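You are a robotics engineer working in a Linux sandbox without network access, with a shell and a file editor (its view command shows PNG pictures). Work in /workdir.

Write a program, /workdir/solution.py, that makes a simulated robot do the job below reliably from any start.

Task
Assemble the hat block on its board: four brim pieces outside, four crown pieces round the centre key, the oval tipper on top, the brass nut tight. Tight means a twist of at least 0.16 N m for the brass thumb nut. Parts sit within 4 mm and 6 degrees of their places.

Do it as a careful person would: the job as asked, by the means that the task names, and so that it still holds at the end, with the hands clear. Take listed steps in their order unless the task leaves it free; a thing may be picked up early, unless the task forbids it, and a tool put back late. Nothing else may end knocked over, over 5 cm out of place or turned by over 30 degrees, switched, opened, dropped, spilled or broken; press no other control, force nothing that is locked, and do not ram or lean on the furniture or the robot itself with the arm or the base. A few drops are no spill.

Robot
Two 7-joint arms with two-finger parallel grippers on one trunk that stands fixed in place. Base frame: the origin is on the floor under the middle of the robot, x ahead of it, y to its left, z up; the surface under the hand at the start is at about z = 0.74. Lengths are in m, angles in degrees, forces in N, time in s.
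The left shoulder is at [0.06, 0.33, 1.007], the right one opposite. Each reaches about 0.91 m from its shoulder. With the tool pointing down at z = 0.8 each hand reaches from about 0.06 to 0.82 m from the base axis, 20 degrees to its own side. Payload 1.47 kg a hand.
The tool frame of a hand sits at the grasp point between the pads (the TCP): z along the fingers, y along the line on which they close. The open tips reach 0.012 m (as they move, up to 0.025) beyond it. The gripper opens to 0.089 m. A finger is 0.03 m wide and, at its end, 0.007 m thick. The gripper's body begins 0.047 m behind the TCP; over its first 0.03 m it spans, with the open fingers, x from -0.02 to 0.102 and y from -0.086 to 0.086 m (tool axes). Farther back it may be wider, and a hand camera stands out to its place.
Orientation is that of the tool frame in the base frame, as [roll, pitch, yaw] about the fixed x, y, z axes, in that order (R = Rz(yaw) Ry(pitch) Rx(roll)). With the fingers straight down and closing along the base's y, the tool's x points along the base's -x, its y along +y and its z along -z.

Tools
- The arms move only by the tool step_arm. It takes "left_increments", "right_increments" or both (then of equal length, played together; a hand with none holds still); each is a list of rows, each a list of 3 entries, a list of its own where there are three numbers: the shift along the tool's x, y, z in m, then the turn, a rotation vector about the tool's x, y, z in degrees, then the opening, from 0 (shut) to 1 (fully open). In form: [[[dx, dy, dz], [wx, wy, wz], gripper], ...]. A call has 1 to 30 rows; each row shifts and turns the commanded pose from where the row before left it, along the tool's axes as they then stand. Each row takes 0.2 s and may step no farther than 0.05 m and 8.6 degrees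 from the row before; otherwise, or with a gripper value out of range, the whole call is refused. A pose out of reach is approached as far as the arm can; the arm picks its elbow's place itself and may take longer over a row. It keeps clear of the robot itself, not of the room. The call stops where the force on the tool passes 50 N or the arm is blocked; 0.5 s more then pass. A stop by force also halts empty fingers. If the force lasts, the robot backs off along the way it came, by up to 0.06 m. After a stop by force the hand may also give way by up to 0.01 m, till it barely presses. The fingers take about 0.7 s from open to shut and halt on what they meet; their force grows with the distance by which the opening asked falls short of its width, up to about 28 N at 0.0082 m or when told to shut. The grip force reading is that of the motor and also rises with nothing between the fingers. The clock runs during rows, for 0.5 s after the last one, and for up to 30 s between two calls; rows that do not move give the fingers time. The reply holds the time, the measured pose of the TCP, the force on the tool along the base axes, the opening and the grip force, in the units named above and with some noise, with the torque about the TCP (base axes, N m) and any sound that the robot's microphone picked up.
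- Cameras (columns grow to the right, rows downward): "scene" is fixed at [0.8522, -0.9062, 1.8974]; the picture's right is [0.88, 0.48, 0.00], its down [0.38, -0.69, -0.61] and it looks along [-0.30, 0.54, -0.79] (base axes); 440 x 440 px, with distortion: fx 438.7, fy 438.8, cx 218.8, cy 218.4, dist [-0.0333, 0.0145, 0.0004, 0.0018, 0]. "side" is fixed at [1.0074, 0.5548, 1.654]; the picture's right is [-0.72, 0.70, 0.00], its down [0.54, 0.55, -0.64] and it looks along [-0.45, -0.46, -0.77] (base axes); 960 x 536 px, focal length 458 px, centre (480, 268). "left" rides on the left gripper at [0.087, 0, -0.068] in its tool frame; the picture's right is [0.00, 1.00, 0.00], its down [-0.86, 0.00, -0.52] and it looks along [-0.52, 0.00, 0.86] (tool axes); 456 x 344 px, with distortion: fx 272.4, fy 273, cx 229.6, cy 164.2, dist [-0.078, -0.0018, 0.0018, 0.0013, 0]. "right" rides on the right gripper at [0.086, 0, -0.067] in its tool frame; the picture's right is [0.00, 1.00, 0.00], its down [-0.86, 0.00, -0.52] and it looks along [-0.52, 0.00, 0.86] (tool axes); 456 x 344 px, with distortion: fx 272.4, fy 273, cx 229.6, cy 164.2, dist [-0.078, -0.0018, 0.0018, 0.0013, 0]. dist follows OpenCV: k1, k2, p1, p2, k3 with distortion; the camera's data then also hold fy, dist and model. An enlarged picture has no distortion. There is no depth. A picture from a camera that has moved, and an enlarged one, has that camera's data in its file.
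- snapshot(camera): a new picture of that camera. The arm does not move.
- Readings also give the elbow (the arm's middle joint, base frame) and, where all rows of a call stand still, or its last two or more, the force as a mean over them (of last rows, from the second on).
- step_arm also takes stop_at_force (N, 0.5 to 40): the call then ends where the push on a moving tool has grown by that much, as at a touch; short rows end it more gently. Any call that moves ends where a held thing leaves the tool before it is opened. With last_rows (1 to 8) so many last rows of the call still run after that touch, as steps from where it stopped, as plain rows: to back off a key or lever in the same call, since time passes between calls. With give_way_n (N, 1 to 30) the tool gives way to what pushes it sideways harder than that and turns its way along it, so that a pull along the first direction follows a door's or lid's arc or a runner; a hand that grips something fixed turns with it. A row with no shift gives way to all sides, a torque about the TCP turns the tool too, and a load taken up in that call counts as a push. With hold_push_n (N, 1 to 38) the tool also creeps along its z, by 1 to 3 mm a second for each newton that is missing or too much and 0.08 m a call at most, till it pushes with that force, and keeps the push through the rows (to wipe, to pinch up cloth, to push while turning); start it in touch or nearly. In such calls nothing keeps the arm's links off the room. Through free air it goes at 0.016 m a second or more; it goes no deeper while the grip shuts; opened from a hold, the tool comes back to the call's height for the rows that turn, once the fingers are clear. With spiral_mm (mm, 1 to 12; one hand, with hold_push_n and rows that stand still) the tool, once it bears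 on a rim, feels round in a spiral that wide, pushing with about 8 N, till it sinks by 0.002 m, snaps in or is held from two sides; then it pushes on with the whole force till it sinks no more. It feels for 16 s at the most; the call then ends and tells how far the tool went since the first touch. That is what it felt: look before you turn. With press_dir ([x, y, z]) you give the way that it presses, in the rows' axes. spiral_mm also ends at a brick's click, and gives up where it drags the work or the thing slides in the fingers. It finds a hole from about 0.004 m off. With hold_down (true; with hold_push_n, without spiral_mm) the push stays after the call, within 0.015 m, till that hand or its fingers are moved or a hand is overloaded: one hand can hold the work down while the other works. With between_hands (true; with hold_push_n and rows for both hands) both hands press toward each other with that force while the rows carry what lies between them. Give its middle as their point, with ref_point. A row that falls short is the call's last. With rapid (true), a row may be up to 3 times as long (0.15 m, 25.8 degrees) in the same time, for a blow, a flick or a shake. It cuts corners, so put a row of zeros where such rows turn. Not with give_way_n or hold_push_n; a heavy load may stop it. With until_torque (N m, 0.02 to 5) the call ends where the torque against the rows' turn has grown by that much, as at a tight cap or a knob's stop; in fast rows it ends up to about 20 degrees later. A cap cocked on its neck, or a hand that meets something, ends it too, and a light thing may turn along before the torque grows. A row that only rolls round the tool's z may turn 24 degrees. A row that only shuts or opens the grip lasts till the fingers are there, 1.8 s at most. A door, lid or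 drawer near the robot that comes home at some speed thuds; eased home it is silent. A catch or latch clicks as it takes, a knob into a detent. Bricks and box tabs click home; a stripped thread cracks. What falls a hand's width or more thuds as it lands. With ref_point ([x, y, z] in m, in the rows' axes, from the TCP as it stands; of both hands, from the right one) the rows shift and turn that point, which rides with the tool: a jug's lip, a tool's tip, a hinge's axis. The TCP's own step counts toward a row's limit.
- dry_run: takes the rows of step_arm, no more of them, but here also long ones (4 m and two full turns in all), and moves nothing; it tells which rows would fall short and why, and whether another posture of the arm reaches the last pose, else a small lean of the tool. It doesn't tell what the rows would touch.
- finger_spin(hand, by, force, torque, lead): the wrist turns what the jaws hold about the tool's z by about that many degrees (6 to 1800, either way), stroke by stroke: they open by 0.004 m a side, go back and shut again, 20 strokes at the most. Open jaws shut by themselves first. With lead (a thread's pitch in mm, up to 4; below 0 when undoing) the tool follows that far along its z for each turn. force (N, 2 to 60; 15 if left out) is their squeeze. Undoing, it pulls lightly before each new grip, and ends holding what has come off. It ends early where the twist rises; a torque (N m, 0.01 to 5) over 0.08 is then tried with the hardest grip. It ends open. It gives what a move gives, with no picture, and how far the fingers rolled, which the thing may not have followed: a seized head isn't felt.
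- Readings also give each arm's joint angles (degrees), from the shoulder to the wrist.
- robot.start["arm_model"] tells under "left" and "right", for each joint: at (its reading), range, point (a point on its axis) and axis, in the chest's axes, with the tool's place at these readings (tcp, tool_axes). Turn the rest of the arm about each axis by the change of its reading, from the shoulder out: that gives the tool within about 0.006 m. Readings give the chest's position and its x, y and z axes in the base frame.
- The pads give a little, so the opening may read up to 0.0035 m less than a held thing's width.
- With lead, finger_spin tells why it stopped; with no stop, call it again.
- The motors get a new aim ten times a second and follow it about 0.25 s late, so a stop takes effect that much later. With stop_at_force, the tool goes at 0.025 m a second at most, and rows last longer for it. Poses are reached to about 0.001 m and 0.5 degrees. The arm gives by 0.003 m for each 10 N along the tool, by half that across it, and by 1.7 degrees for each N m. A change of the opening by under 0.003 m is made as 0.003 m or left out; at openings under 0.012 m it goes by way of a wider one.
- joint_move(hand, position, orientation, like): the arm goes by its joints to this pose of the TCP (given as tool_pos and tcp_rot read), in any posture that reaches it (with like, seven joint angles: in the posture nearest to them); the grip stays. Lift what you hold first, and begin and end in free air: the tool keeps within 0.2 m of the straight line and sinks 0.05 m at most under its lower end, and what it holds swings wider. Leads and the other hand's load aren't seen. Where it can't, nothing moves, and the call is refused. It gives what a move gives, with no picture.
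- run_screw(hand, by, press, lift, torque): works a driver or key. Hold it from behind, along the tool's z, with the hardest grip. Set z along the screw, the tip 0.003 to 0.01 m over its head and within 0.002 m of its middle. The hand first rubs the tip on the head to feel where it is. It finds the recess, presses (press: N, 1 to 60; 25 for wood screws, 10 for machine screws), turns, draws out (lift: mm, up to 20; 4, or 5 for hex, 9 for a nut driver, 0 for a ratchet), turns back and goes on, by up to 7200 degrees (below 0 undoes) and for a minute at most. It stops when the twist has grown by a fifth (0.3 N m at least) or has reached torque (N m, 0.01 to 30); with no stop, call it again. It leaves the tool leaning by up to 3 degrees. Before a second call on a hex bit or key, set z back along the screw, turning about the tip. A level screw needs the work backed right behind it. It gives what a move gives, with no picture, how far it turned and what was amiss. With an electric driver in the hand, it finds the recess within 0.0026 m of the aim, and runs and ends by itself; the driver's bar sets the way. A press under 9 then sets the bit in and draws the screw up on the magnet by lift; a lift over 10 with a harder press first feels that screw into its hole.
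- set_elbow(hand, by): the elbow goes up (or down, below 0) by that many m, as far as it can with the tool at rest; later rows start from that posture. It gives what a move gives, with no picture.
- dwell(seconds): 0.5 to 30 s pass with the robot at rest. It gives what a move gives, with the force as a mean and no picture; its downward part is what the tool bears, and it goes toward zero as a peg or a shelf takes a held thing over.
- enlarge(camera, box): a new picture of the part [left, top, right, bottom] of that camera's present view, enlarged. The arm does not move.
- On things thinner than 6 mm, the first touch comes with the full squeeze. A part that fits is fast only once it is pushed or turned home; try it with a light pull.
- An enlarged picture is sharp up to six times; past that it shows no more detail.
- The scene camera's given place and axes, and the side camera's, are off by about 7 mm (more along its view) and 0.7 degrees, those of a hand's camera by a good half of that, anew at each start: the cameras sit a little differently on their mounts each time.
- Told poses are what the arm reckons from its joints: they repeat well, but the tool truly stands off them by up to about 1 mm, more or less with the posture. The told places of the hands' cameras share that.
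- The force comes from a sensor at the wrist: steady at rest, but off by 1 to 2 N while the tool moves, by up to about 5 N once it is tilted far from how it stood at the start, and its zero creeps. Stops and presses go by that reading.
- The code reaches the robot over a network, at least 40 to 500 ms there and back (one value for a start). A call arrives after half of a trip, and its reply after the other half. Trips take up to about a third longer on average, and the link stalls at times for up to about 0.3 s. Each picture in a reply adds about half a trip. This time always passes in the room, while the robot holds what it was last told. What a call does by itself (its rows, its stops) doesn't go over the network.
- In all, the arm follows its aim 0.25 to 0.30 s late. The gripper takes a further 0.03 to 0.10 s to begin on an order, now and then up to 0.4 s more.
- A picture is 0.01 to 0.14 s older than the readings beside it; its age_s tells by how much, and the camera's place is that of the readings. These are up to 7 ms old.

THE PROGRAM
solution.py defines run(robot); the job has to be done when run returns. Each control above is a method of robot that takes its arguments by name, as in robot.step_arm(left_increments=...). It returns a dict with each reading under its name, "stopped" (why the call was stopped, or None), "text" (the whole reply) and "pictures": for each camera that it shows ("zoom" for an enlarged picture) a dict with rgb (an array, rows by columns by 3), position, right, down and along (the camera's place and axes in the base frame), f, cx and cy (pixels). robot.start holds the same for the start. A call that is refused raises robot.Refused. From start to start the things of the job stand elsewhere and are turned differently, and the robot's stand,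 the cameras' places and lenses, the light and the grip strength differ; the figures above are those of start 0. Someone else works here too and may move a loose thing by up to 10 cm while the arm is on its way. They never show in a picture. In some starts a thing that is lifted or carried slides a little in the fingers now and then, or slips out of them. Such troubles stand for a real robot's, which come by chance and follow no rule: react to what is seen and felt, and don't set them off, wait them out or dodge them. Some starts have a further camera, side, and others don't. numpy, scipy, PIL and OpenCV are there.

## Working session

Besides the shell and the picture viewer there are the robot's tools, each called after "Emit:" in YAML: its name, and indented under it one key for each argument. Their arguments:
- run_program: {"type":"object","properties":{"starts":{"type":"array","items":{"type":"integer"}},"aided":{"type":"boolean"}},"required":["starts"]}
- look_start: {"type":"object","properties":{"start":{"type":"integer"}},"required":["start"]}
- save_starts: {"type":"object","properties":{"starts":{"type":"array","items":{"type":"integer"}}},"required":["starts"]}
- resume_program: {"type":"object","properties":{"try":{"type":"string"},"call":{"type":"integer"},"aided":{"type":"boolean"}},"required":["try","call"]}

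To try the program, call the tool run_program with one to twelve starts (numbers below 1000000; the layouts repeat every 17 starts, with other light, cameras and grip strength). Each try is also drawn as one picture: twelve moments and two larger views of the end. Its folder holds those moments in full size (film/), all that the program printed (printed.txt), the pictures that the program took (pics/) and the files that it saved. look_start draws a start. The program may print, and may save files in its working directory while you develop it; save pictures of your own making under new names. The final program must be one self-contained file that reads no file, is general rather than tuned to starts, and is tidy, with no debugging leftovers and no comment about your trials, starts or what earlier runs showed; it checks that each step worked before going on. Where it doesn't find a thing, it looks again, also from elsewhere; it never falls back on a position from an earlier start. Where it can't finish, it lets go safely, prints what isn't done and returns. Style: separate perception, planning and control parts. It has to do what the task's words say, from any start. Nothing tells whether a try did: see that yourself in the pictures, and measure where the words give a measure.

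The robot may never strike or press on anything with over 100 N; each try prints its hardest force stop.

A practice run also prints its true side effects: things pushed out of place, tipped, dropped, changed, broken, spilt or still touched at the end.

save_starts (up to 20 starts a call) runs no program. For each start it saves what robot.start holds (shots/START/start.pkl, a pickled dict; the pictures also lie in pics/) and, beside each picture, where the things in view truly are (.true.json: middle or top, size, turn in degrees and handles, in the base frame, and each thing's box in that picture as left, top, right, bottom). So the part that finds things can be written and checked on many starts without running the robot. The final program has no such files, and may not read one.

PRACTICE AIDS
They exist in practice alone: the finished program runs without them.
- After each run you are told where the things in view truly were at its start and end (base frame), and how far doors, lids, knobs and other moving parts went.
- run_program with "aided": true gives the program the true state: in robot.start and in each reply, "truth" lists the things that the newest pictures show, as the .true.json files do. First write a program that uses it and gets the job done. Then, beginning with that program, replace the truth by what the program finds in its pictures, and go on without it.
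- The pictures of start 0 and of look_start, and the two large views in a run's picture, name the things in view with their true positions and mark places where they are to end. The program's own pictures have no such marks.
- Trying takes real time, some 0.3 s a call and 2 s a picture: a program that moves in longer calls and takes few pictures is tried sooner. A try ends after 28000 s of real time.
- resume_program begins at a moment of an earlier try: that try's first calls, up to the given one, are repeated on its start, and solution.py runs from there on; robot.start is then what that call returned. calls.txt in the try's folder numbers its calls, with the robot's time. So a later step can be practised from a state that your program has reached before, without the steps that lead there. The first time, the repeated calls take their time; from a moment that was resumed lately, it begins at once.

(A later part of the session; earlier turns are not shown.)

```bash
cd /workdir && wc -l src/*.py && cat src/0_head.py src/1_geometry.py
```

```text
   35 src/0_head.py
  349 src/1_geometry.py
  625 src/2_perception.py
  343 src/3_planning.py
  216 src/4_control.py
  355 src/5_job.py
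 1923 total
"""Assembles the hat block: brim pieces, crown pieces, centre key, tipper and thumb nut.

The file has five parts: geometry (models of the things and of the gripper), perception
(finding and measuring them in pictures), planning (grips, paths and viewpoints), control
(moving the arms) and the job itself. Lengths are in metres and poses are 4x4 matrices.
"""
import copy
import itertools
from collections import Counter
from functools import cached_property, lru_cache, partial

import cv2
import numpy as np
from scipy.ndimage import gaussian_filter1d
from scipy.spatial import ConvexHull
from scipy.spatial.transform import Rotation

MM = 0.001
DEG = np.pi / 180
UP = np.array([0.0, 0.0, 1.0])
HANDS = ("left", "right")
TABLE_Z = 0.74


class Trouble(Exception):
    """A step did not work; the scene has to be looked at again before going on."""


class Touch(Trouble):
    """The hand or its load met something where the way ought to be free."""


class Impasse(Exception):
    """The job cannot be finished."""


# ======================================================================================
# Geometry
# ======================================================================================

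def unit(v):
    return v / np.maximum(np.linalg.norm(v, axis=-1, keepdims=True), 1e-12)


def wrap(angle):
    return (angle + np.pi) % (2 * np.pi) - np.pi


def make_pose(position=(0, 0, 0), turn=(0, 0, 0)):
    """The pose with this position and rotation vector."""
    pose = np.eye(4)
    pose[:3, :3] = cv2.Rodrigues(np.array(turn, float))[0]
    pose[:3, 3] = position
    return pose


def flat_pose(x, y, z, yaw):
    return make_pose((x, y, z), (0, 0, yaw))


def inverse(pose):
    result = np.eye(4)
    result[:3, :3] = pose[:3, :3].T
    result[:3, 3] = -pose[:3, :3].T @ pose[:3, 3]
    return result


def apply(pose, points):
    return np.asarray(points) @ pose[:3, :3].T + pose[:3, 3]


def shifted(pose, shift):
    return make_pose(shift) @ pose


def turned(pose, turn, pivot):
    """The pose turned by a rotation vector (base axes) about a point."""
    return make_pose(pivot, turn) @ make_pose(-np.asarray(pivot)) @ pose


def turn_between(start, end):
    """The rotation vector, in base axes, that turns one pose's axes into the other's."""
    return Rotation.from_matrix(end[:3, :3] @ start[:3, :3].T).as_rotvec()


def trued(pose):
    """The pose with its axes made square again, so that rounding errors do not build up."""
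    return make_pose(pose[:3, 3], turn_between(np.eye(4), pose))


def pose_gap(first, second):
    """The distance and the angle between two poses."""
    return (np.linalg.norm(first[:3, 3] - second[:3, 3]),
            np.linalg.norm(turn_between(first, second)))


def yaw_of(pose):
    return np.arctan2(pose[1, 0], pose[0, 0])


def lean_of(pose):
    return np.arccos(np.clip(pose[2, 2], -1, 1))


def tool_pose(position, yaw, pitch=0.0, roll=0.0):
    """A downward tool with its camera side towards yaw; pitch swings the fingers that way."""
    return (make_pose(position, (0, 0, yaw)) @ make_pose(turn=(np.pi, 0, 0))
            @ make_pose(turn=(0, pitch, 0)) @ make_pose(turn=(roll, 0, 0)))


def split_turn(pose):
    """A downward tool's yaw, and the rotation vector (tool axes) that tilts it from upright."""
    axis = np.cross(-UP, pose[:3, 2])
    tilt = make_pose(turn=unit(axis) * np.arctan2(np.linalg.norm(axis), -pose[2, 2]))
    upright = inverse(tilt) @ pose
    return yaw_of(upright), upright[:3, :3].T @ turn_between(np.eye(4), tilt)


def oval(a, b, count=72, span=None, power=2.0):
    """Points on a (super)ellipse, all round or over a span of its parameter."""
    t = np.linspace(*span, count) if span else np.arange(count) * 2 * np.pi / count
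    c, s = np.cos(t), np.sin(t)
    return np.c_[a * np.sign(c) * abs(c) ** (2 / power), b * np.sign(s) * abs(s) ** (2 / power)]


def rectangle(a, b):
    return np.array([[a, b], [-a, b], [-a, -b], [a, -b]], float)


def level(outline, z):
    """An outline given in millimetres, as points in metres at that height."""
    return np.c_[outline, np.full(len(outline), z)] * MM


def loft(rings, below=-UP, above=UP):
    """The edges of a surface through closed rings: both ends and both neighbouring normals."""
    here = np.array(rings)
    ahead = np.roll(here, -1, axis=1)
    sides = unit(np.cross(ahead[1:] - here[:-1], here[1:] - ahead[:-1]))
    size = (1,) + here.shape[1:]
    faces = np.concatenate([np.broadcast_to(below, size), sides, np.broadcast_to(above, size)])
    round_edges = np.stack([here, ahead, faces[:-1], faces[1:]], axis=2)
    up_edges = np.stack([here[:-1], here[1:], sides, np.roll(sides, 1, axis=1)], axis=2)
    return np.r_[round_edges.reshape(-1, 4, 3), up_edges.reshape(-1, 4, 3)]


def split_edges(edges, longest):
    counts = np.ceil(np.linalg.norm(edges[:, 1] - edges[:, 0], axis=1) / longest).astype(int)
    result = np.repeat(edges, counts, axis=0)
    step = (result[:, 1] - result[:, 0]) / np.repeat(counts, counts)[:, None]
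    result[:, 0] += step * np.concatenate([np.arange(count) for count in counts])[:, None]
    result[:, 1] = result[:, 0] + step
    return result


class Solid:
    """A union of convex hulls, for clearances and lines of sight."""

    def __init__(self, clouds, spacing=4 * MM):
        hulls = [ConvexHull(np.reshape(cloud, (-1, 3))) for cloud in clouds]
        self.planes = [np.unique(hull.equations.round(6), axis=0) for hull in hulls]
        self.corners = [hull.points[hull.vertices] for hull in hulls]
        self.vertices = np.concatenate(self.corners)
        self.low, self.high = self.vertices.min(axis=0), self.vertices.max(axis=0)
        self.middle = (self.low + self.high) / 2
        self.radius = np.linalg.norm(self.vertices - self.middle, axis=1).max()
        self.skin = self._skin(hulls, spacing)

    @staticmethod
    def _skin(hulls, spacing):
        points = [hull.points[hull.vertices] for hull in hulls]
        for triangle in (t for hull in hulls for t in hull.points[hull.simplices]):
            count = int(np.ptp(triangle, axis=0).max() / spacing * 1.5) + 1
            i, j = np.triu_indices(count + 1)
            points.append(np.c_[i, j - i, count - j] @ triangle / count)
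        points = np.concatenate(points)
        return points[np.unique(np.round(points / spacing), axis=0, return_index=True)[1]]

    def distance(self, points):
        """How far the points are outside at least; negative inside."""
        return np.min([(points @ p[:, :3].T + p[:, 3]).max(axis=1) for p in self.planes], axis=0)

    def hides(self, points, eye, grow):
        """Which points the solid, grown by a margin, hides from the eye."""
        hidden = np.zeros(len(points), bool)
        rays = points - eye
        miss = np.linalg.norm(np.cross(unit(rays), self.middle - eye), axis=1)
        near = np.flatnonzero(miss < self.radius + max(grow, 0))
        for planes in self.planes if len(near) else ():
            speed = rays[near] @ planes[:, :3].T
            speed[speed == 0] = 1e-12
            crossing = (grow - planes[:, :3] @ eye - planes[:, 3]) / speed
            enters = np.where(speed < 0, crossing, 0).max(axis=1)
            leaves = np.where(speed > 0, crossing, 1).min(axis=1)
            hidden[near] |= np.maximum(enters, 0) < np.minimum(leaves, 1)
        return hidden


class Shape(Solid):
    """A kind of thing. Its frame is at the middle of its underside, turned as on the board."""

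    def __init__(self, name, colour, edges, clouds, seat=(0, 0, 0), period=360):
        super().__init__(clouds)
        self.name, self.colour = name, colour
        self.seat, self.period = np.array(seat) * MM, period * DEG
        self.edges = split_edges(edges, 6 * MM)
        start, end, first, second = self.edges.transpose(1, 0, 2)
        self.creased = (first * second).sum(axis=1) < np.cos(35 * DEG)
        self.convex = (np.cross(first, second) * (end - start)).sum(axis=1) < 1e-9
        self.height = self.high[2]


FLOOR, LIP_TOP, SPINDLE_TOP = 20.3, 27.3, 154.0
THREAD_START, THREAD_LEAD = 7.7, 1.25
CROWN_PROFILE = ((0, 1.0), (25, 0.998), (50, 0.99), (70, 0.961), (84, 0.901), (94, 0.802), (100, 0.66))
BRIM_INNER, BRIM_WIDTH = np.array([102.6, 86.6]), 49.9


def board_shape():
    def lip(a, b, width):
        profile = ((width, FLOOR), (width, LIP_TOP - 1), (width - 1, LIP_TOP), (1, LIP_TOP),
                   (0, LIP_TOP - 1), (0, FLOOR))
        rings = [level(oval(a + out, b + out, 96), z) for out, z in profile]
        return loft(rings, below=UP)[:96 * len(rings)]

    def rod(*profile):
        return [level(oval(radius, radius, 24), z) for radius, z in profile]

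    spindle = rod((4, FLOOR + 8), (4, SPINDLE_TOP - 1), (3, SPINDLE_TOP))
    edges = np.r_[lip(153.55, 137.55, 4.25)[96:], lip(98, 82, 3.55), loft(spindle)[24:]]
    plate = [level(oval(159, 143, 32), z) for z in (0, LIP_TOP)]
    return Shape("board", "dark", edges, [plate, spindle], period=180)


def brim_shape(name, span, seat):
    def rings(count):
        def band(inset, z):
            outer = oval(*(BRIM_INNER + BRIM_WIDTH - inset), count, span)
            inner = oval(*(BRIM_INNER + inset), count, span)
            return level(np.r_[outer, inner[::-1]] - seat, z)
        return np.array([band(0, 0), band(0, 20), band(3, 23)])

    count = int((span[1] - span[0]) / (14 * DEG)) + 2
    coarse = rings(count)
    clouds = [coarse[:, [i, i + 1, -1 - i, -2 - i]] for i in range(count - 1)]
    return Shape(name, "red", loft(rings(25)), clouds, (*seat, FLOOR))


def crown_shape(name, outline, seat):
    def rings(count):
        return [level(outline(97 * s, 81 * s, count) - seat, z) for z, s in CROWN_PROFILE]
    return Shape(name, "wood", loft(rings(25)), [rings(11)], (*seat, FLOOR))


def long_crown_outline(a, b, count):
    end = np.arcsin(27.5 / b)
    return oval(a, b, count, (end, np.pi - end))


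def short_crown_outline(a, b, count):
    end = np.arcsin(27 / b)
    return np.r_[oval(a, b, count // 2, (-end, end)), [[30.5, 27], [30.5, -27]]]


def key_shape():
    body = [level(rectangle(30, 27), z) for z in (0, 100)]
    tenon = [level(rectangle(14.8, 10.8), z) for z in (100, 117)]
    bore = loft([level(oval(4.6, 4.6, 24), z) for z in (117, 110)], below=UP)[:24]
    edges = np.r_[loft(body), loft(tenon, below=UP), bore]
    return Shape("centre key", "wood", edges, [body, tenon], (0, 0, FLOOR), 180)


def tipper_shape():
    def rings(count):
        profile = ((0, 0), (0, 12.5), (1.8, 17.5), (5.8, 20.9))
        return [level(oval(62 - inset, 26 - inset, count, power=2.66), z) for inset, z in profile]
    slot = loft([level(rectangle(15.6, 11.6), z) for z in (20.9, 0)], below=UP)[:4]
    return Shape("tipper", "red", np.r_[loft(rings(72)), slot], [rings(20)], (0, 0, FLOOR + 100), 180)


def nut_shape():
    def rings(count):
        profile = ((18.9, 5.9), (18.9, 18), (16.2, 20.3))
        return [level(oval(radius, radius, count), z) for radius, z in profile]
    collar = level(oval(15, 15, 16), 0)
    return Shape("thumb nut", "brass", loft(rings(48)), [[collar, *rings(16)]], (0, 0, FLOOR + 121), 10)


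def hat_shape():
    brim = [level(oval(132, 132, 20), z) for z in (0, 16)]
    crown = [level(oval(97, 97, 20), z) for z in (0, 106)]
    return Shape("hat", "purple", loft(brim), [brim, crown], period=10)


BOARD = board_shape()
LONG_BRIM = brim_shape("long brim piece", (34.02 * DEG, 145.98 * DEG), (0, 100))
SHORT_BRIM = brim_shape("short brim piece", (-33.48 * DEG, 33.48 * DEG), (120, 0))
SHORT_CROWN = crown_shape("short crown piece", short_crown_outline, (62, 0))
LONG_CROWN = crown_shape("long crown piece", long_crown_outline, (0, 51))
KEY = key_shape()
TIPPER = tipper_shape()
NUT = nut_shape()
HAT = hat_shape()
PARTS = (LONG_BRIM, LONG_BRIM, SHORT_BRIM, SHORT_BRIM, SHORT_CROWN, SHORT_CROWN,
         LONG_CROWN, LONG_CROWN, KEY, TIPPER, NUT)
FLAT_SIDED = (SHORT_CROWN, KEY)
ON_SPINDLE = (KEY, TIPPER, NUT)

FULL_GAP = 0.089
PAD_HALF_WIDTH = 0.015
CAMERA_IN_TOOL = np.array([0.087, 0.0, -0.068])
CAMERA_LEAN = 31.1 * DEG
CAMERA_SIGHT = np.array([-np.sin(CAMERA_LEAN), 0, np.cos(CAMERA_LEAN)])


def tip_reach(gap):
    """How far the fingertips stand beyond the TCP; they swing forward as they shut."""
    return np.sqrt(0.055 ** 2 - (gap / 2 - 0.009) ** 2) - 0.03004


def gripper_solid(gap):
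    return _gripper_solid(round(gap / (2 * MM)) * 2)


@lru_cache(maxsize=None)
def _gripper_solid(gap):
    def slab(*points):
        return np.array([(s * x, y, z) for x, y, z in points for s in (1, -1)]) * MM

    pad, tip = gap / 2, tip_reach(gap * MM) / MM
    bend = (73 + 0.38 * (gap - 55), -53 - 0.2 * (gap - 55))
    pivot = [(7, pad + 31, tip - 56), (7, pad + 22, tip - 66)]
    finger = slab((15.3, pad, tip), (15.3, pad + 7.5, tip), (9.5, pad + 13.5, tip - 9),
                  (15.3, pad, tip - 39), (15.3, pad + 7.5, tip - 39), *pivot)
    inner_link = slab((14.5, pad + 5, tip - 40), (14.5, pad + 16.5, tip - 42), (14.5, 18, -60), (14.5, 32, -60))
    outer_link = slab(*pivot, (7, *bend), (7, 50, -80))
    palm = np.r_[level(oval(19, 47, 16, power=4), -47), level(oval(22, 52.5, 16, power=4), -56),
                 level(oval(37, 50, 16, power=3), -150)]
    wrist = [level(oval(48, 56, 12), z) for z in (-150, -260)]
    box = [level(rectangle(13, 16) - (42, 0), z) for z in (-79, -122)]
    camera = np.r_[level(rectangle(6, 14) + (96, 0), -62), level(rectangle(19, 14) + (91, 0), -75),
                   level(rectangle(19, 14) + (91, 0), -102)]
    stalk = slab((8, 84, -86), (8, 90, -98), (8, 30, -116), (8, 30, -132))[:, [1, 0, 2]]
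    jaws = [part * (1, side, 1) for part in (finger, inner_link, outer_link) for side in (1, -1)]
    solid = Solid(jaws + [palm, wrist, box, camera, stalk], spacing=3 * MM)
    solid.skin = solid.skin[solid.skin[:, 2] > -0.125]
    solid.in_view = solid.corners[:len(jaws) + 1]
    return solid


class Thing:
    """A thing in the scene, at its last measured pose."""

    def __init__(self, shape, pose):
        self.shape, self.pose = shape, pose

    @property
    def middle(self):
        return apply(self.pose, self.shape.middle)

    @property
    def corners(self):
        return apply(self.pose, self.shape.vertices)

    @property
    def skin(self):
        return apply(self.pose, self.shape.skin)

    def offset_from(self, pose):
        """How far the thing's middle is from where that pose would have it, and how far it is turned."""
        turns = np.arange(0, 2 * np.pi - 0.01, self.shape.period)
        angle = min(pose_gap(self.pose, pose @ flat_pose(0, 0, 0, turn))[1] for turn in turns)
        return np.linalg.norm(self.middle - apply(pose, self.shape.middle)), angle

    def distance(self, points, limit=0.03):
        """The least distance of any of the points from the thing, up to a limit."""
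        local = apply(inverse(self.pose), points)
        near = ((local > self.shape.low - limit) & (local < self.shape.high + limit)).all(axis=1)
        return min(limit, self.shape.distance(local[near]).min()) if near.any() else limit

    def hides(self, points, eye, grow):
        to_local = inverse(self.pose)
        return self.shape.hides(apply(to_local, points), apply(to_local, eye), grow)
```

```bash
cd /workdir && head -c 28000 src/2_perception.py
```

```text
# ======================================================================================
# Perception
# ======================================================================================

HELD_SURE, LOOSE_SURE = 0.75, 0.45


class Camera:
    """What has been learnt about a camera: how it sits on its mount, and the table's tint in it."""

    def __init__(self):
        self.offset = np.eye(4)
        self.tint = None


class View:
    """A picture, the place that it was taken from, and convex clouds of points that block its sight."""

    def __init__(self, camera, picture, screens=()):
        axes = np.array([picture["right"], picture["down"], picture["along"]]).T
        self.camera, self.rgb, self.screens = camera, picture["rgb"], screens
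        self.told = make_pose(picture["position"], Rotation.from_matrix(axes).as_rotvec())
        self.offset = np.eye(4)
        self.focal = np.array([picture["f"], picture.get("fy", picture["f"])])
        self.centre = np.array([picture["cx"], picture["cy"]])
        self.lens = np.array(picture.get("dist", np.zeros(5)))
        self.size = np.array(self.rgb.shape[1::-1])
        self.tone = cv2.GaussianBlur(np.sqrt(self.rgb.astype(np.float32) + 12), (0, 0), 0.8)

    @property
    def pose(self):
        return self.told @ self.camera.offset @ self.offset

    def project(self, points):
        local = apply(inverse(self.pose), points)
        flat = np.clip(local[:, :2] / np.maximum(local[:, 2:], 1e-4), -1.4, 1.4)
        x, y = flat.T
        k1, k2, p1, p2 = self.lens[:4]
        square = x * x + y * y
        skew = np.c_[2 * p1 * x * y + p2 * (square + 2 * x * x), p1 * (square + 2 * y * y) + 2 * p2 * x * y]
        return (flat * (1 + k1 * square + k2 * square ** 2)[:, None] + skew) * self.focal + self.centre

    def cover(self, clouds):
        """The mask of the pixels that convex clouds of points cover."""
        mask = np.zeros(self.rgb.shape[:2], np.uint8)
        for cloud in clouds:
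            cv2.fillConvexPoly(mask, cv2.convexHull(self.project(cloud).round().astype(np.int32)), 1)
        return mask

    def boxes_round(self, points, tiles):
        """Parts of the picture, tiles by tiles, that hold the points; none if they would be hardly smaller."""
        pixels = self.project(points)
        low, high = np.maximum(pixels.min(axis=0) - 15, 0), np.minimum(pixels.max(axis=0) + 15, self.size)
        extent = (high - low) / tiles
        size = np.clip((extent / self.size).max(), 0.25, 1) * self.size
        if extent.min() < 20 or size[0] > 0.75 * self.size[0]:
            return []
        middles = low + (np.array(list(np.ndindex(tiles, tiles))) + 0.5) * extent
        corners = np.clip(middles - size / 2, 0, self.size - size)
        return np.c_[corners, corners + size].astype(int).tolist()

    def read(self, image, pixels):
        column, row = np.clip(pixels.round().astype(int), 0, self.size - 1).T
        return image[row, column]

    @cached_property
    def clear(self):
        """The mask of the pixels away from the picture's border and from what blocks its sight."""
        margin = cv2.getStructuringElement(cv2.MORPH_ELLIPSE, (2 * int(self.focal[0] * 0.025) + 1,) * 2)
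        mask = 1 - cv2.dilate(self.cover(self.screens), margin)
        mask[:4], mask[-4:], mask[:, :4], mask[:, -4:] = 0, 0, 0, 0
        return mask > 0

    @cached_property
    def tints(self):
        """Redness, yellowness and brightness of each pixel, on logarithmic scales."""
        red, green, blue = np.log(cv2.GaussianBlur(self.rgb.astype(np.float32), (0, 0), 1.1) + 4).transpose(2, 0, 1)
        return np.dstack([red - green, green - blue, green])

    @cached_property
    def colours(self):
        """A mask for each kind of surface, judged against the table's own tint."""
        red, yellow, light = (self.tints - self.camera.tint).transpose(2, 0, 1)
        lit = light > -2.0
        golden = lit & (yellow > 0.11) & (yellow > 0.85 * red)
        masks = {"red": lit & (red > 0.17) & (yellow > -0.1) & (yellow <= 0.85 * red),
                 "wood": golden & (red > 0.05), "brass": golden,
                 "purple": (red > 0.2) & (yellow < -0.22)}
        plain = ~np.any(list(masks.values()), axis=0)
        masks["dark"] = plain & (cv2.GaussianBlur(red + yellow + 0.15 * light, (0, 0), 2) < -0.095)
        masks["table"] = plain & ~masks["dark"]
        masks["glare"] = plain & (light > 0.1)
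        return masks


def table_tint(views):
    """The usual tint of the bright, nearly grey pixels where these views show the table."""
    spots = np.mgrid[0.25:0.85:0.005, -0.55:0.55:0.005, TABLE_Z:TABLE_Z + 1].reshape(3, -1).T
    tints = []
    for view in views:
        pixels = view.project(spots)
        tints.append(view.read(view.tints, pixels[view.read(view.clear, pixels)]))
    tints = np.concatenate(tints)
    grey = tints[np.linalg.norm(tints[:, :2] - np.median(tints[:, :2], axis=0), axis=1) < 0.12]
    return np.median(grey[grey[:, 2] >= np.percentile(grey[:, 2], 35)], axis=0)


class Contour:
    """Points on the edges that a thing should show in a view, and the picture's edges near them."""

    STEP = 0.5

    def __init__(self, view, thing, others, reach, spacing=5):
        self.view, self.thing = view, thing
        points, tangents = self._sample(spacing)
        pixels = view.project(points)
        shown = np.flatnonzero(view.read(view.clear, pixels))
        shown = shown[~self._hidden(points[shown], others)]
        self.points, self.pixels = points[shown], pixels[shown]
        slopes = np.stack([view.project(self.points + 1e-5 * axis) - self.pixels for axis in np.eye(3)], 2) / 1e-5
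        self.along = unit(np.einsum("nij,nj->ni", slopes, tangents[shown]))
        self.across = self.along[:, ::-1] * (1, -1)
        self.gradient = np.einsum("ni,nij->nj", self.across, slopes)
        self.scale = np.linalg.norm(self.gradient, axis=1)
        self.reach = np.maximum(2.0, reach * self.scale)
        span = int(min(self.reach.max(initial=2), 90)) + 1
        self.offsets = np.arange(-span, span + self.STEP, self.STEP)
        self.strength = self._profiles() if len(shown) else np.zeros((0, len(self.offsets)))

    def _sample(self, spacing):
        shape, pose = self.thing.shape, self.thing.pose
        start, end, first, second = shape.edges.transpose(1, 0, 2)
        sight = unit(apply(inverse(pose), self.view.pose[:3, 3]) - start)
        facing = np.c_[(first * sight).sum(axis=1), (second * sight).sum(axis=1)]
        front = facing > 0
        outline = shape.convex & (front[:, 0] != front[:, 1])
        chosen = outline | (shape.creased & (facing > 0.08).all(axis=1))
        start, end = apply(pose, start[chosen]), apply(pose, end[chosen])
        lengths = np.minimum(np.linalg.norm(self.view.project(end) - self.view.project(start), axis=1), 100)
        run = np.r_[0, np.cumsum(lengths)]
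        marks = np.arange(spacing / 2, run[-1], spacing)
        index = np.searchsorted(run, marks) - 1
        tangents = (end - start)[index]
        return start[index] + tangents * ((marks - run[index]) / lengths[index])[:, None], tangents

    def _hidden(self, points, others):
        eye = self.view.pose[:3, 3]
        hidden = np.zeros(len(points), bool) if self.thing.shape is BOARD else self.thing.hides(points, eye, -MM)
        for other in others:
            if other is not self.thing:
                hidden |= other.hides(points, eye, 0.2 * MM)
        return hidden

    def _profiles(self):
        """The contrast across the edge at each offset from where the model has it."""
        steps = np.r_[self.offsets[0] - self.STEP, self.offsets, self.offsets[-1] + self.STEP]
        lines = self.pixels[:, None] + steps[:, None] * self.across[:, None]
        tones = sum(cv2.remap(self.view.tone, (lines + side * self.along[:, None]).astype(np.float32), None,
                              cv2.INTER_LINEAR, borderMode=cv2.BORDER_REPLICATE) for side in (-2, 0, 2)) / 3
        return np.linalg.norm(tones[:, 2:] - tones[:, :-2], axis=2)

    def matches(self):
        """For each point the offset of the likeliest edge in pixels, and how clear that edge is."""
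        before, here, after = self.strength[:, :-2], self.strength[:, 1:-1], self.strength[:, 2:]
        nearness = np.exp(-2 * (self.offsets[1:-1] / self.reach[:, None]) ** 2)
        peaks = (here >= before) & (here > after) & (here > 0.12) & (nearness > 0.1)
        best = (peaks * np.minimum(here, 1) ** 0.7 * nearness).argmax(axis=1)
        pick = np.arange(len(best)), best
        bend = np.minimum(before[pick] - 2 * here[pick] + after[pick], -1e-9)
        offsets = self.offsets[1:-1][best] + peaks[pick] * self.STEP * (before[pick] - after[pick]) / (2 * bend)
        return offsets, peaks[pick] * np.minimum(here[pick] / 0.4, 1)

    def support(self):
        """For each point, how well a clear edge lies right on it."""
        offsets, clarity = self.matches()
        return clarity * np.exp(-0.5 * (offsets / np.maximum(0.7, 0.5 * MM * self.scale)) ** 2)

    def rates(self, frame):
        """How fast the points cross their edges as the thing shifts and turns in a frame's axes."""
        moments = np.cross(self.points - frame[:3, 3], self.gradient)
        return np.c_[self.gradient @ frame[:3, :3], moments @ frame[:3, :3]]


class Freedom:
    """Lets a fit move things together; spread is what is expected of each shift (mm) and turn (degrees)."""

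    def __init__(self, members, frame, spread):
        self.members, self.frame = members, frame
        self.spread = np.maximum(spread, 1e-4) * np.repeat([MM, DEG], 3)
        self.moved = np.zeros(6)

    def rates(self, contour):
        return contour.rates(self.frame) if contour.thing in self.members else None

    def move(self, step):
        change = self.frame @ make_pose(step[:3], step[3:]) @ inverse(self.frame)
        for thing in self.members:
            thing.pose = trued(change @ thing.pose)
        self.frame = shifted(self.frame, self.frame[:3, :3] @ step[:3])


class CameraFreedom(Freedom):
    """Lets a fit move a camera on its mount, or the camera of a single view."""

    def __init__(self, owner, spread):
        super().__init__([owner], None, spread)

    def rates(self, contour):
        view = contour.view
        return -contour.rates(view.pose) if self.members[0] in (view, view.camera) else None

    def move(self, step):
        self.members[0].offset = self.members[0].offset @ make_pose(step[:3], step[3:])


def sliding(things, shift=20, turn=15):
    """The freedom of things that stand on a level surface and move as one."""
    return Freedom(things, make_pose(things[0].middle), (shift, shift, 0, 0, 0, turn))


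def contours_of(views, things, others, reach, spacing=5):
    contours = [Contour(view, thing, others, reach, spacing) for view in views for thing in things
                if in_sight(view, thing)]
    return [contour for contour in contours if len(contour.points)]


def in_sight(view, thing):
    pixels = view.project(thing.corners)
    return (pixels.max(axis=0) > 0).all() and (pixels.min(axis=0) < view.size).all()


def sweep(views, things, others, freedom, axes, spans, counts):
    """Tries a grid of moves along some of a freedom's axes and makes the one that meets most edges."""
    ticks = [np.linspace(-span, span, count) for span, count in zip(spans, counts)]
    moves = np.stack(np.meshgrid(*ticks), -1).reshape(-1, len(axes))
    levers = np.where(np.array(axes) < 3, 1, max(thing.shape.radius for thing in things))
    reach = np.linalg.norm(spans * levers)
    blur = (np.array(spans) * levers / (np.array(counts) - 1)).max()
    scores = np.zeros(len(moves))
    for contour in contours_of(views, things, others, reach, spacing=9):
        width = max(blur * np.median(contour.scale) / contour.STEP, 0.5)
        strength = gaussian_filter1d(np.tanh(contour.strength / 0.7), width, axis=1)
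        shifts = freedom.rates(contour)[:, axes] @ moves.T
        index = np.clip((shifts - contour.offsets[0]) / contour.STEP + 0.5, 0, len(contour.offsets) - 1)
        scores += np.take_along_axis(strength, index.astype(int), axis=1).sum(axis=0)
    step = np.zeros(6)
    step[list(axes)] = moves[np.argmax((scores + 1) * (1 - 0.02 * ((moves / spans) ** 2).sum(axis=1)))]
    freedom.move(step)
    freedom.moved += step


def fit(views, things, others, freedoms, reaches):
    """Moves things and cameras until the things' edges lie on those in the pictures.

    Edges are looked for within each of the reaches (mm) in turn. Returns the covariance of the moves.
    """
    stiffness = np.concatenate([freedom.spread for freedom in freedoms]) ** -2.0
    system = np.diag(stiffness)
    for reach in reaches:
        contours = contours_of(views, things, others, reach * MM)
        if not contours:
            break
        rates = np.concatenate([
            np.hstack([np.zeros((len(contour.points), 6)) if block is None else block
                       for block in (freedom.rates(contour) for freedom in freedoms)])
            for contour in contours])
        offsets, clarity = np.hstack([contour.matches() for contour in contours])
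        width = np.concatenate([contour.reach for contour in contours])
        moved = np.concatenate([freedom.moved for freedom in freedoms])
        step = np.zeros(len(moved))
        for tolerance in (0.6, 0.5, 0.4, 0.35, 0.3, 0.3):
            misses = (offsets - rates @ step) / (tolerance * width)
            weights = clarity / (1 + misses ** 2) ** 2 / (0.5 * width) ** 2
            system = rates.T @ (rates * weights[:, None]) + np.diag(stiffness)
            step = np.linalg.solve(system, rates.T @ (weights * offsets) - stiffness * moved)
        for freedom, part in zip(freedoms, step.reshape(-1, 6)):
            freedom.move(part)
            freedom.moved += part
    return np.linalg.inv(system)


def agreement(views, thing, others):
    """The share of a thing's edges that the views confirm, and how many points that rests on."""
    supports = [contour.support() for contour in contours_of(views, [thing], others, 1 * MM)]
    supports = np.concatenate(supports + [[]])
    return supports.sum() / max(len(supports), 1), len(supports)


def colour_share(views, thing, others):
    """The share of the thing's place in the views that has its colour; glare counts half."""
    hits = total = 0
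    for view in views:
        points = thing.skin[::len(thing.shape.skin) // 300 + 1]
        points += 2 * MM * unit(thing.middle - points)
        shown = view.read(view.clear, view.project(points))
        for other in others:
            if other is not thing and other.shape is not BOARD and shown.any():
                shown &= ~other.hides(points, view.pose[:3, 3], 0)
        pixels = view.project(points[shown])
        hits += view.read(view.colours[thing.shape.colour], pixels).sum() + view.read(view.colours["glare"], pixels).sum() / 2
        total += shown.sum()
    return hits / max(total, 1)


class TableMap:
    """The table as seen from above, put together from several views."""

    CELL = 3 * MM
    WORK_AREA = 0.67

    def __init__(self, views, low=(0.08, -0.8), high=(1.1, 0.8)):
        self.views = views
        self.cells = np.mgrid[low[0]:high[0]:self.CELL, low[1]:high[1]:self.CELL].transpose(1, 2, 0)
        self.pixels = {}

    def _seen_at(self, height):
        if height not in self.pixels:
            spots = np.c_[self.cells.reshape(-1, 2), np.full(self.cells.size // 2, TABLE_Z + height)]
            self.pixels[height] = [view.project(spots).astype(np.float32) for view in self.views]
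        return self.pixels[height]

    def layer(self, colours, heights, known=()):
        """The share of views that show these colours at all the heights over each cell, and where any looks."""
        hits = looks = np.zeros(self.cells.size // 2)
        for number, view in enumerate(self.views):
            mask = np.any([view.colours[colour] for colour in colours], axis=0)
            taken = view.cover(apply(thing.pose, cloud) for thing in known for cloud in thing.shape.corners)
            clear = view.clear & (cv2.dilate(taken, np.ones((5, 5), np.uint8)) == 0)
            pixels = [self._seen_at(height)[number] for height in heights]
            seen = np.all([view.read(clear, at) for at in pixels], axis=0)
            hits = hits + (seen & np.all([view.read(mask, at) for at in pixels], axis=0))
            looks = looks + seen
        size = self.cells.shape[:2]
        return (hits / np.maximum(looks, 1)).reshape(size).astype(np.float32), (looks > 0).reshape(size)

    def candidates(self, shape, stance, known=(), most=8):
        """Likely poses, best first, of a shape that rests on the table in this stance."""
        top = apply(stance, shape.vertices)[:, 2].max()
        heights = {BOARD: (0.018,), HAT: (0.012,)}.get(shape, (0.003, round(0.45 * top, 2), round(0.8 * top, 2)))
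        colours = ("dark", "red", "wood") if shape is BOARD else (shape.colour,)
        layer, seen = self.layer(colours, heights, known)
        around = 1 - self.layer(("table",), heights, known)[0] * seen if shape is BOARD else layer
        half = int(np.linalg.norm(apply(stance, shape.vertices)[:, :2], axis=1).max() / self.CELL) + 6
        spots = np.mgrid[-half:half + 1, -half:half + 1].reshape(2, -1).T * self.CELL
        inside = np.all([shape.distance(apply(inverse(stance), np.c_[spots, np.full(len(spots), height)])) < 0
                         for height in heights], axis=0).reshape(2 * half + 1, -1).astype(np.float32)
        rim = cv2.dilate(inside, cv2.getStructuringElement(cv2.MORPH_ELLIPSE, (9, 9))) - inside
        period = shape.period if lean_of(stance) < 0.1 else 2 * np.pi
        found = []
        for yaw in np.arange(0, period - 0.01, 10 * DEG):
            spin = cv2.getRotationMatrix2D((half, half), yaw / DEG, 1)
            body, border = (cv2.warpAffine(mask / mask.sum(), spin, mask.shape) for mask in (inside, rim))
            score = cv2.filter2D(layer, -1, body) - 0.7 * cv2.filter2D(around, -1, border)
            peaks = np.argwhere((score > 0.25) & (score >= cv2.dilate(score, np.ones((15, 15), np.uint8))))
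            found += [(score[i, j], *self.cells[i, j], yaw) for i, j in peaks if abs(self.cells[i, j, 1]) < self.WORK_AREA]
        kept = []
        for score, x, y, yaw in sorted(found, reverse=True):
            alike = (np.hypot(x - a, y - b) < 0.035 and abs(wrap((yaw - c) * 2 * np.pi / period)) * period
                     < 2 * np.pi * 50 * DEG for _, a, b, c in kept)
            if len(kept) < most and not any(alike):
                kept.append((score, x, y, yaw))
        return [(score, flat_pose(x, y, TABLE_Z, yaw) @ stance) for score, x, y, yaw in kept]


def wobbles(views, shift=0.2, turn=0.03):
    """Each view's own small error of place, which comes from the arm's posture."""
    return [CameraFreedom(view, (shift,) * 3 + (turn,) * 3) for view in views]


def overlaps(thing, others):
    cores = apply(thing.pose, [corners.mean(axis=0) for corners in thing.shape.corners])
    points = np.r_[thing.skin[::5], cores]
    return any(other is not thing and other.distance(points) < -6 * MM for other in others)


def guess_things(views, shapes):
    """Rough poses of upright things from their colours alone."""
    table, found = TableMap(views), []
    for shape in dict.fromkeys(shapes):
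        wanted = shapes.count(shape)
        for score, pose in table.candidates(shape, np.eye(4)):
            thing = Thing(shape, pose)
            if wanted and score > 0.5 and not overlaps(thing, found):
                found.append(thing)
                wanted -= 1
    return found


def sureness(views, thing, others):
    """How well the views bear out a thing's pose, 0 to 1; None where they hardly show its place."""
    share, points = agreement(views, thing, others)
    if points < 12:
        return None
    usual_edges, usual_colour = {BOARD: (0.65, 0.5), NUT: (0.75, 0.75)}.get(thing.shape, (1, 0.75))
    return min(1, share / usual_edges) * min(1, colour_share(views, thing, others) / usual_colour)


def settle(views, group, others, span=8 * MM, turn=10 * DEG):
    """Fits things that stand on a level surface, as one body, to the views from a pose nearby."""
    freedom = sliding(group, turn=15 if group[0].shape.period > 1 else 0)
    count = 2 * int(span / (1.6 * MM)) + 1
    sweep(views, group, others, freedom, (0, 1, 5), (span, span, turn), (count, count, 11))
    fit(views, group, others, [freedom], (2.5, 1.5, 1))


def home_in(views, thing, others):
    """Fits a thing from a rough pose, casting wider while the fit is only middling. Returns its sureness."""
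    settle(views, [thing], others)
    best, pose = sureness(views, thing, others) or 0, thing.pose
    for _ in range(2 if 0.2 < best < 0.8 else 0):
        settle(views, [thing], others, 22 * MM, 12 * DEG)
        settle(views, [thing], others, 5 * MM, 5 * DEG)
        sure = sureness(views, thing, others) or 0
        if sure < best + 0.03:
            break
        best, pose = sure, thing.pose
    thing.pose = pose
    return best


SEARCH_ORDER = ((BOARD, HAT, LONG_BRIM, LONG_CROWN), (SHORT_BRIM, SHORT_CROWN, KEY), (TIPPER, NUT))


def find_things(views, shapes, known=(), stances=lambda shape: [np.eye(4)]):
    """Looks on the table for things of these shapes, large ones first, other than the known ones."""
    table, wanted, found = TableMap(views), list(shapes), []
    for group in SEARCH_ORDER:
        others, trials = [*known, *found], []
        for shape, stance in ((shape, stance) for shape in group if shape in wanted for stance in stances(shape)):
            for score, pose in table.candidates(shape, stance, others, most=14 if shape is SHORT_CROWN else 7):
                thing = Thing(shape, pose)
                if score > 0.4 and not overlaps(thing, others):
                    sure = 1 if shape is HAT else home_in(views, thing, others)
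                    if sure > 0.5:
                        trials.append((score * sure, thing))
        for _, thing in sorted(trials, key=lambda trial: -trial[0]):
            if thing.shape in wanted and not overlaps(thing, found):
                found.append(thing)
                wanted.remove(thing.shape)
    return found


def calibrate(views, things, reaches):
    """Finds how the cameras sit on their mounts from several views of the same things."""
    sharp = [thing for thing in things if thing.shape is not HAT]
    mounts = [CameraFreedom(camera, (5, 5, 6, 0.5, 0.5, 0.5)) for camera in {view.camera for view in views}]
    fit(views, sharp, things, mounts + [sliding([thing]) for thing in sharp] + wobbles(views), reaches)


def support(views, things, others):
    """The share of the things' edges that the views confirm, or None where they show too few."""
    marks = [agreement(views, thing, others) for thing in things]
    points = sum(count for _, count in marks)
    return sum(share * count for share, count in marks) / points if points > 25 else None


def best_fit(views, things, others, trials, enough):
    """Runs fits from the things' present poses, the likeliest first; a later one must be clearly better."""
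    starts = [thing.pose for thing in things]
    best, poses = 0.0, starts
    for trial in trials:
        for thing, pose in zip(things, starts):
            thing.pose = pose
        trial()
        share = support(views, things, others) or 0
        if share > best + 0.04:
            best, poses = share, [thing.pose for thing in things]
        if best > enough:
            break
    for thing, pose in zip(things, poses):
        thing.pose = pose


REACHES = (3, 2, 1.2, 0.8)


def measure_held(views, held, tool, others):
    """Fits a thing between the pads, where it may have slid or swung. Returns how sure that is."""
    play = 3
    if held.shape in FLAT_SIDED:
        normals = np.r_[held.pose[:3, :3].T, -held.pose[:3, :3].T]
        held.pose = turned(held.pose, np.cross(normals[np.argmax(normals @ tool[:3, 1])], tool[:3, 1]), tool[:3, 3])
        play = 0.05

    def unmoved():
        fit(views, [held], others, [Freedom([held], tool, (0.5, 1, 2, play, 2, play))], REACHES)

    def slid(slide, swing):
        held.pose = shifted(turned(held.pose, tool[:3, 1] * swing * DEG, tool[:3, 3]), tool[:3, 2] * slide * MM)
        freedom = Freedom([held], tool, (6, 1.5, 6, play, 8, play))
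        sweep(views, [held], others, freedom, (0, 2, 4), (6 * MM, 4 * MM, 4 * DEG), (9, 7, 7))
        fit(views, [held], others, [freedom], (4, *REACHES))

    near = itertools.product((0, 6, 12), (0, 6, -6))
    best_fit(views, [held], others, [unmoved, *(partial(slid, *start) for start in near)], enough=0.88)
    if (sureness(views, held, others) or 0) < HELD_SURE:
        far = itertools.product((0, 7, -7, 14, 21), (0, 7, -7, 14, -14, 22, -22, 32, -32, 42, -42))
        best_fit(views, [held], others, [unmoved, *(partial(slid, *start) for start in far)], enough=0.88)
    return sureness(views, held, others) or 0


class Scene:
    """What is known of the things: the board with the parts on it, the loose parts and the hat."""

    def __init__(self):
        self.board, self.mounted, self.loose, self.bystanders = None, [], [], []
        self.haunts = []

    @property
    def assembly(self):
        return [self.board, *self.mounted] if self.board else []

    @property
    def things(self):
        return self.assembly + self.loose + self.bystanders

    def missing(self, held=()):
        shapes = [BOARD, HAT, *PARTS]
        for thing in (*self.things, *held):
            shapes.remove(thing.shape)
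        return shapes

    def without(self, thing):
        rest = copy.copy(self)
        rest.loose = [other for other in self.loose if other is not thing]
        return rest

    def add(self, things):
        for thing in things:
            if thing.shape is BOARD:
                self.board = thing
            else:
                (self.bystanders if thing.shape is HAT else self.loose).append(thing)
            self.haunts.append(thing.corners[:, :2])

    def seats(self, shape):
        """The poses at which a part of this shape belongs on the board."""
        turns = np.arange(0, 2 * np.pi, np.pi / 4 if shape is NUT else np.pi)
        return [self.board.pose @ flat_pose(0, 0, 0, turn) @ make_pose(shape.seat) for turn in turns]

    def free_seats(self, shape):
        taken = [thing for thing in self.mounted if thing.shape is shape]
        return [seat for seat in self.seats(shape) if all(thing.offset_from(seat)[0] > 0.03 for thing in taken)]

    def misfit(self, thing):
        """How far a part is from the nearest seat for its shape, and how far it is turned against it."""
        return min(thing.offset_from(seat) for seat in self.seats(thing.shape))

    def move_assembly(self, pose):
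        change = pose @ inverse(self.board.pose)
        for thing in self.assembly:
            thing.pose = trued(change @ thing.pose)

    def assembly_sureness(self, views, held=()):
        return support(views, self.assembly, [*self.things, *held])

    def measure_assembly(self, views, held=(), span=5 * MM, turn=0.05, newest=None):
        """Fits the board and the parts on it to the views. Returns whether they are where expected."""
        others, before = [*self.things, *held], [thing.pose for thing in self.assembly]
        self.move_assembly(flat_pose(*self.board.pose[:2, 3], TABLE_Z, yaw_of(self.board.pose)))

        def refine(turn):
            together = Freedom(self.assembly, self.board.pose, (3, 3, 0.5, 0.05, 0.05, turn))
            play = (0.5, 2) if newest and newest.shape in ON_SPINDLE else (3, 2)
            singly = [sliding([thing], *(play if thing is newest else (0.2, 0.1))) for thing in self.mounted]
            fit(views, self.assembly, others, [together, *singly], REACHES if newest else REACHES[1:])

        def unturned():
            sweep(views, self.a
```

```bash
cd /workdir && tail -c +28001 src/2_perception.py
```

```text
ssembly, others, sliding(self.assembly), (0, 1), (span, span), (13, 13))
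            refine(turn)

        def moved():
            settle(views, self.assembly, others, span, turn=span / 0.1)
            refine(3)

        best_fit(views, self.assembly, others, [unturned, moved], enough=0.7)
        if (self.assembly_sureness(views, held) or 0) > 0.38:
            return True
        for thing, pose in zip(self.assembly, before):
            thing.pose = pose
        return False

    def measure_loose(self, views, thing, spread=2.0):
        """Fits a loose part to the views. Returns how sure its pose is, or None if they don't tell."""
        before, others = thing.pose, self.things
        unmoved = partial(fit, views, [thing], others, [sliding([thing], spread, spread)], REACHES)
        best_fit(views, [thing], others, [unmoved, partial(settle, views, [thing], others)], enough=0.92)
        sure = sureness(views, thing, others)
        if sure is None or sure < LOOSE_SURE:
            thing.pose = before
        return sure

    def measure_nut(self, views):
        """How far the nut on the spindle is above its seat, or None if it is not seen there."""
        nut = self.mounted[-1]
        freedom = Freedom([nut], nut.pose, (0.5, 0.5, 8, 0, 0, 0))
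        sweep(views, [nut], self.things, freedom, (2,), (9 * MM,), (19,))
        fit(views, self.assembly, self.things, [Freedom(self.assembly, self.board.pose, (1, 1, 1, 0, 0, 0)), freedom],
            REACHES[1:])
        if (sureness(views, nut, self.things) or 0) < LOOSE_SURE:
            return None
        return nut.pose[2, 3] - self.seats(NUT)[0][2, 3]

    def refind_assembly(self, views):
        """Looks for the board, with what is on it, anywhere in the views."""
        before = self.board.pose
        for _, pose in TableMap(views).candidates(BOARD, np.eye(4), most=4):
            turn = wrap(2 * (yaw_of(pose) - yaw_of(before))) / 2
            for yaw in (0, turn, turn - 10 * DEG, turn + 10 * DEG):
                self.move_assembly(flat_pose(*pose[:3, 3], yaw_of(before) + yaw))
                if self.measure_assembly(views, span=12 * MM, turn=3):
                    return True
        self.move_assembly(before)
        return False

    def update(self, views, held=()):
        """Brings all that the views show up to date. Returns whether the board's place is known."""
        board_known = self.board is None or self.assembly_sureness(views) is None
        board_known = board_known or self.measure_assembly(views, turn=1) or self.refind_assembly(views)
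        marks = [self.measure_loose(views, thing) for thing in self.loose]
        self.loose = [thing for thing, sure in zip(self.loose, marks) if sure is None or sure >= 0.35]
        self.add(find_things(views, self.missing(held), self.things))
        return board_known and self.board is not None
```

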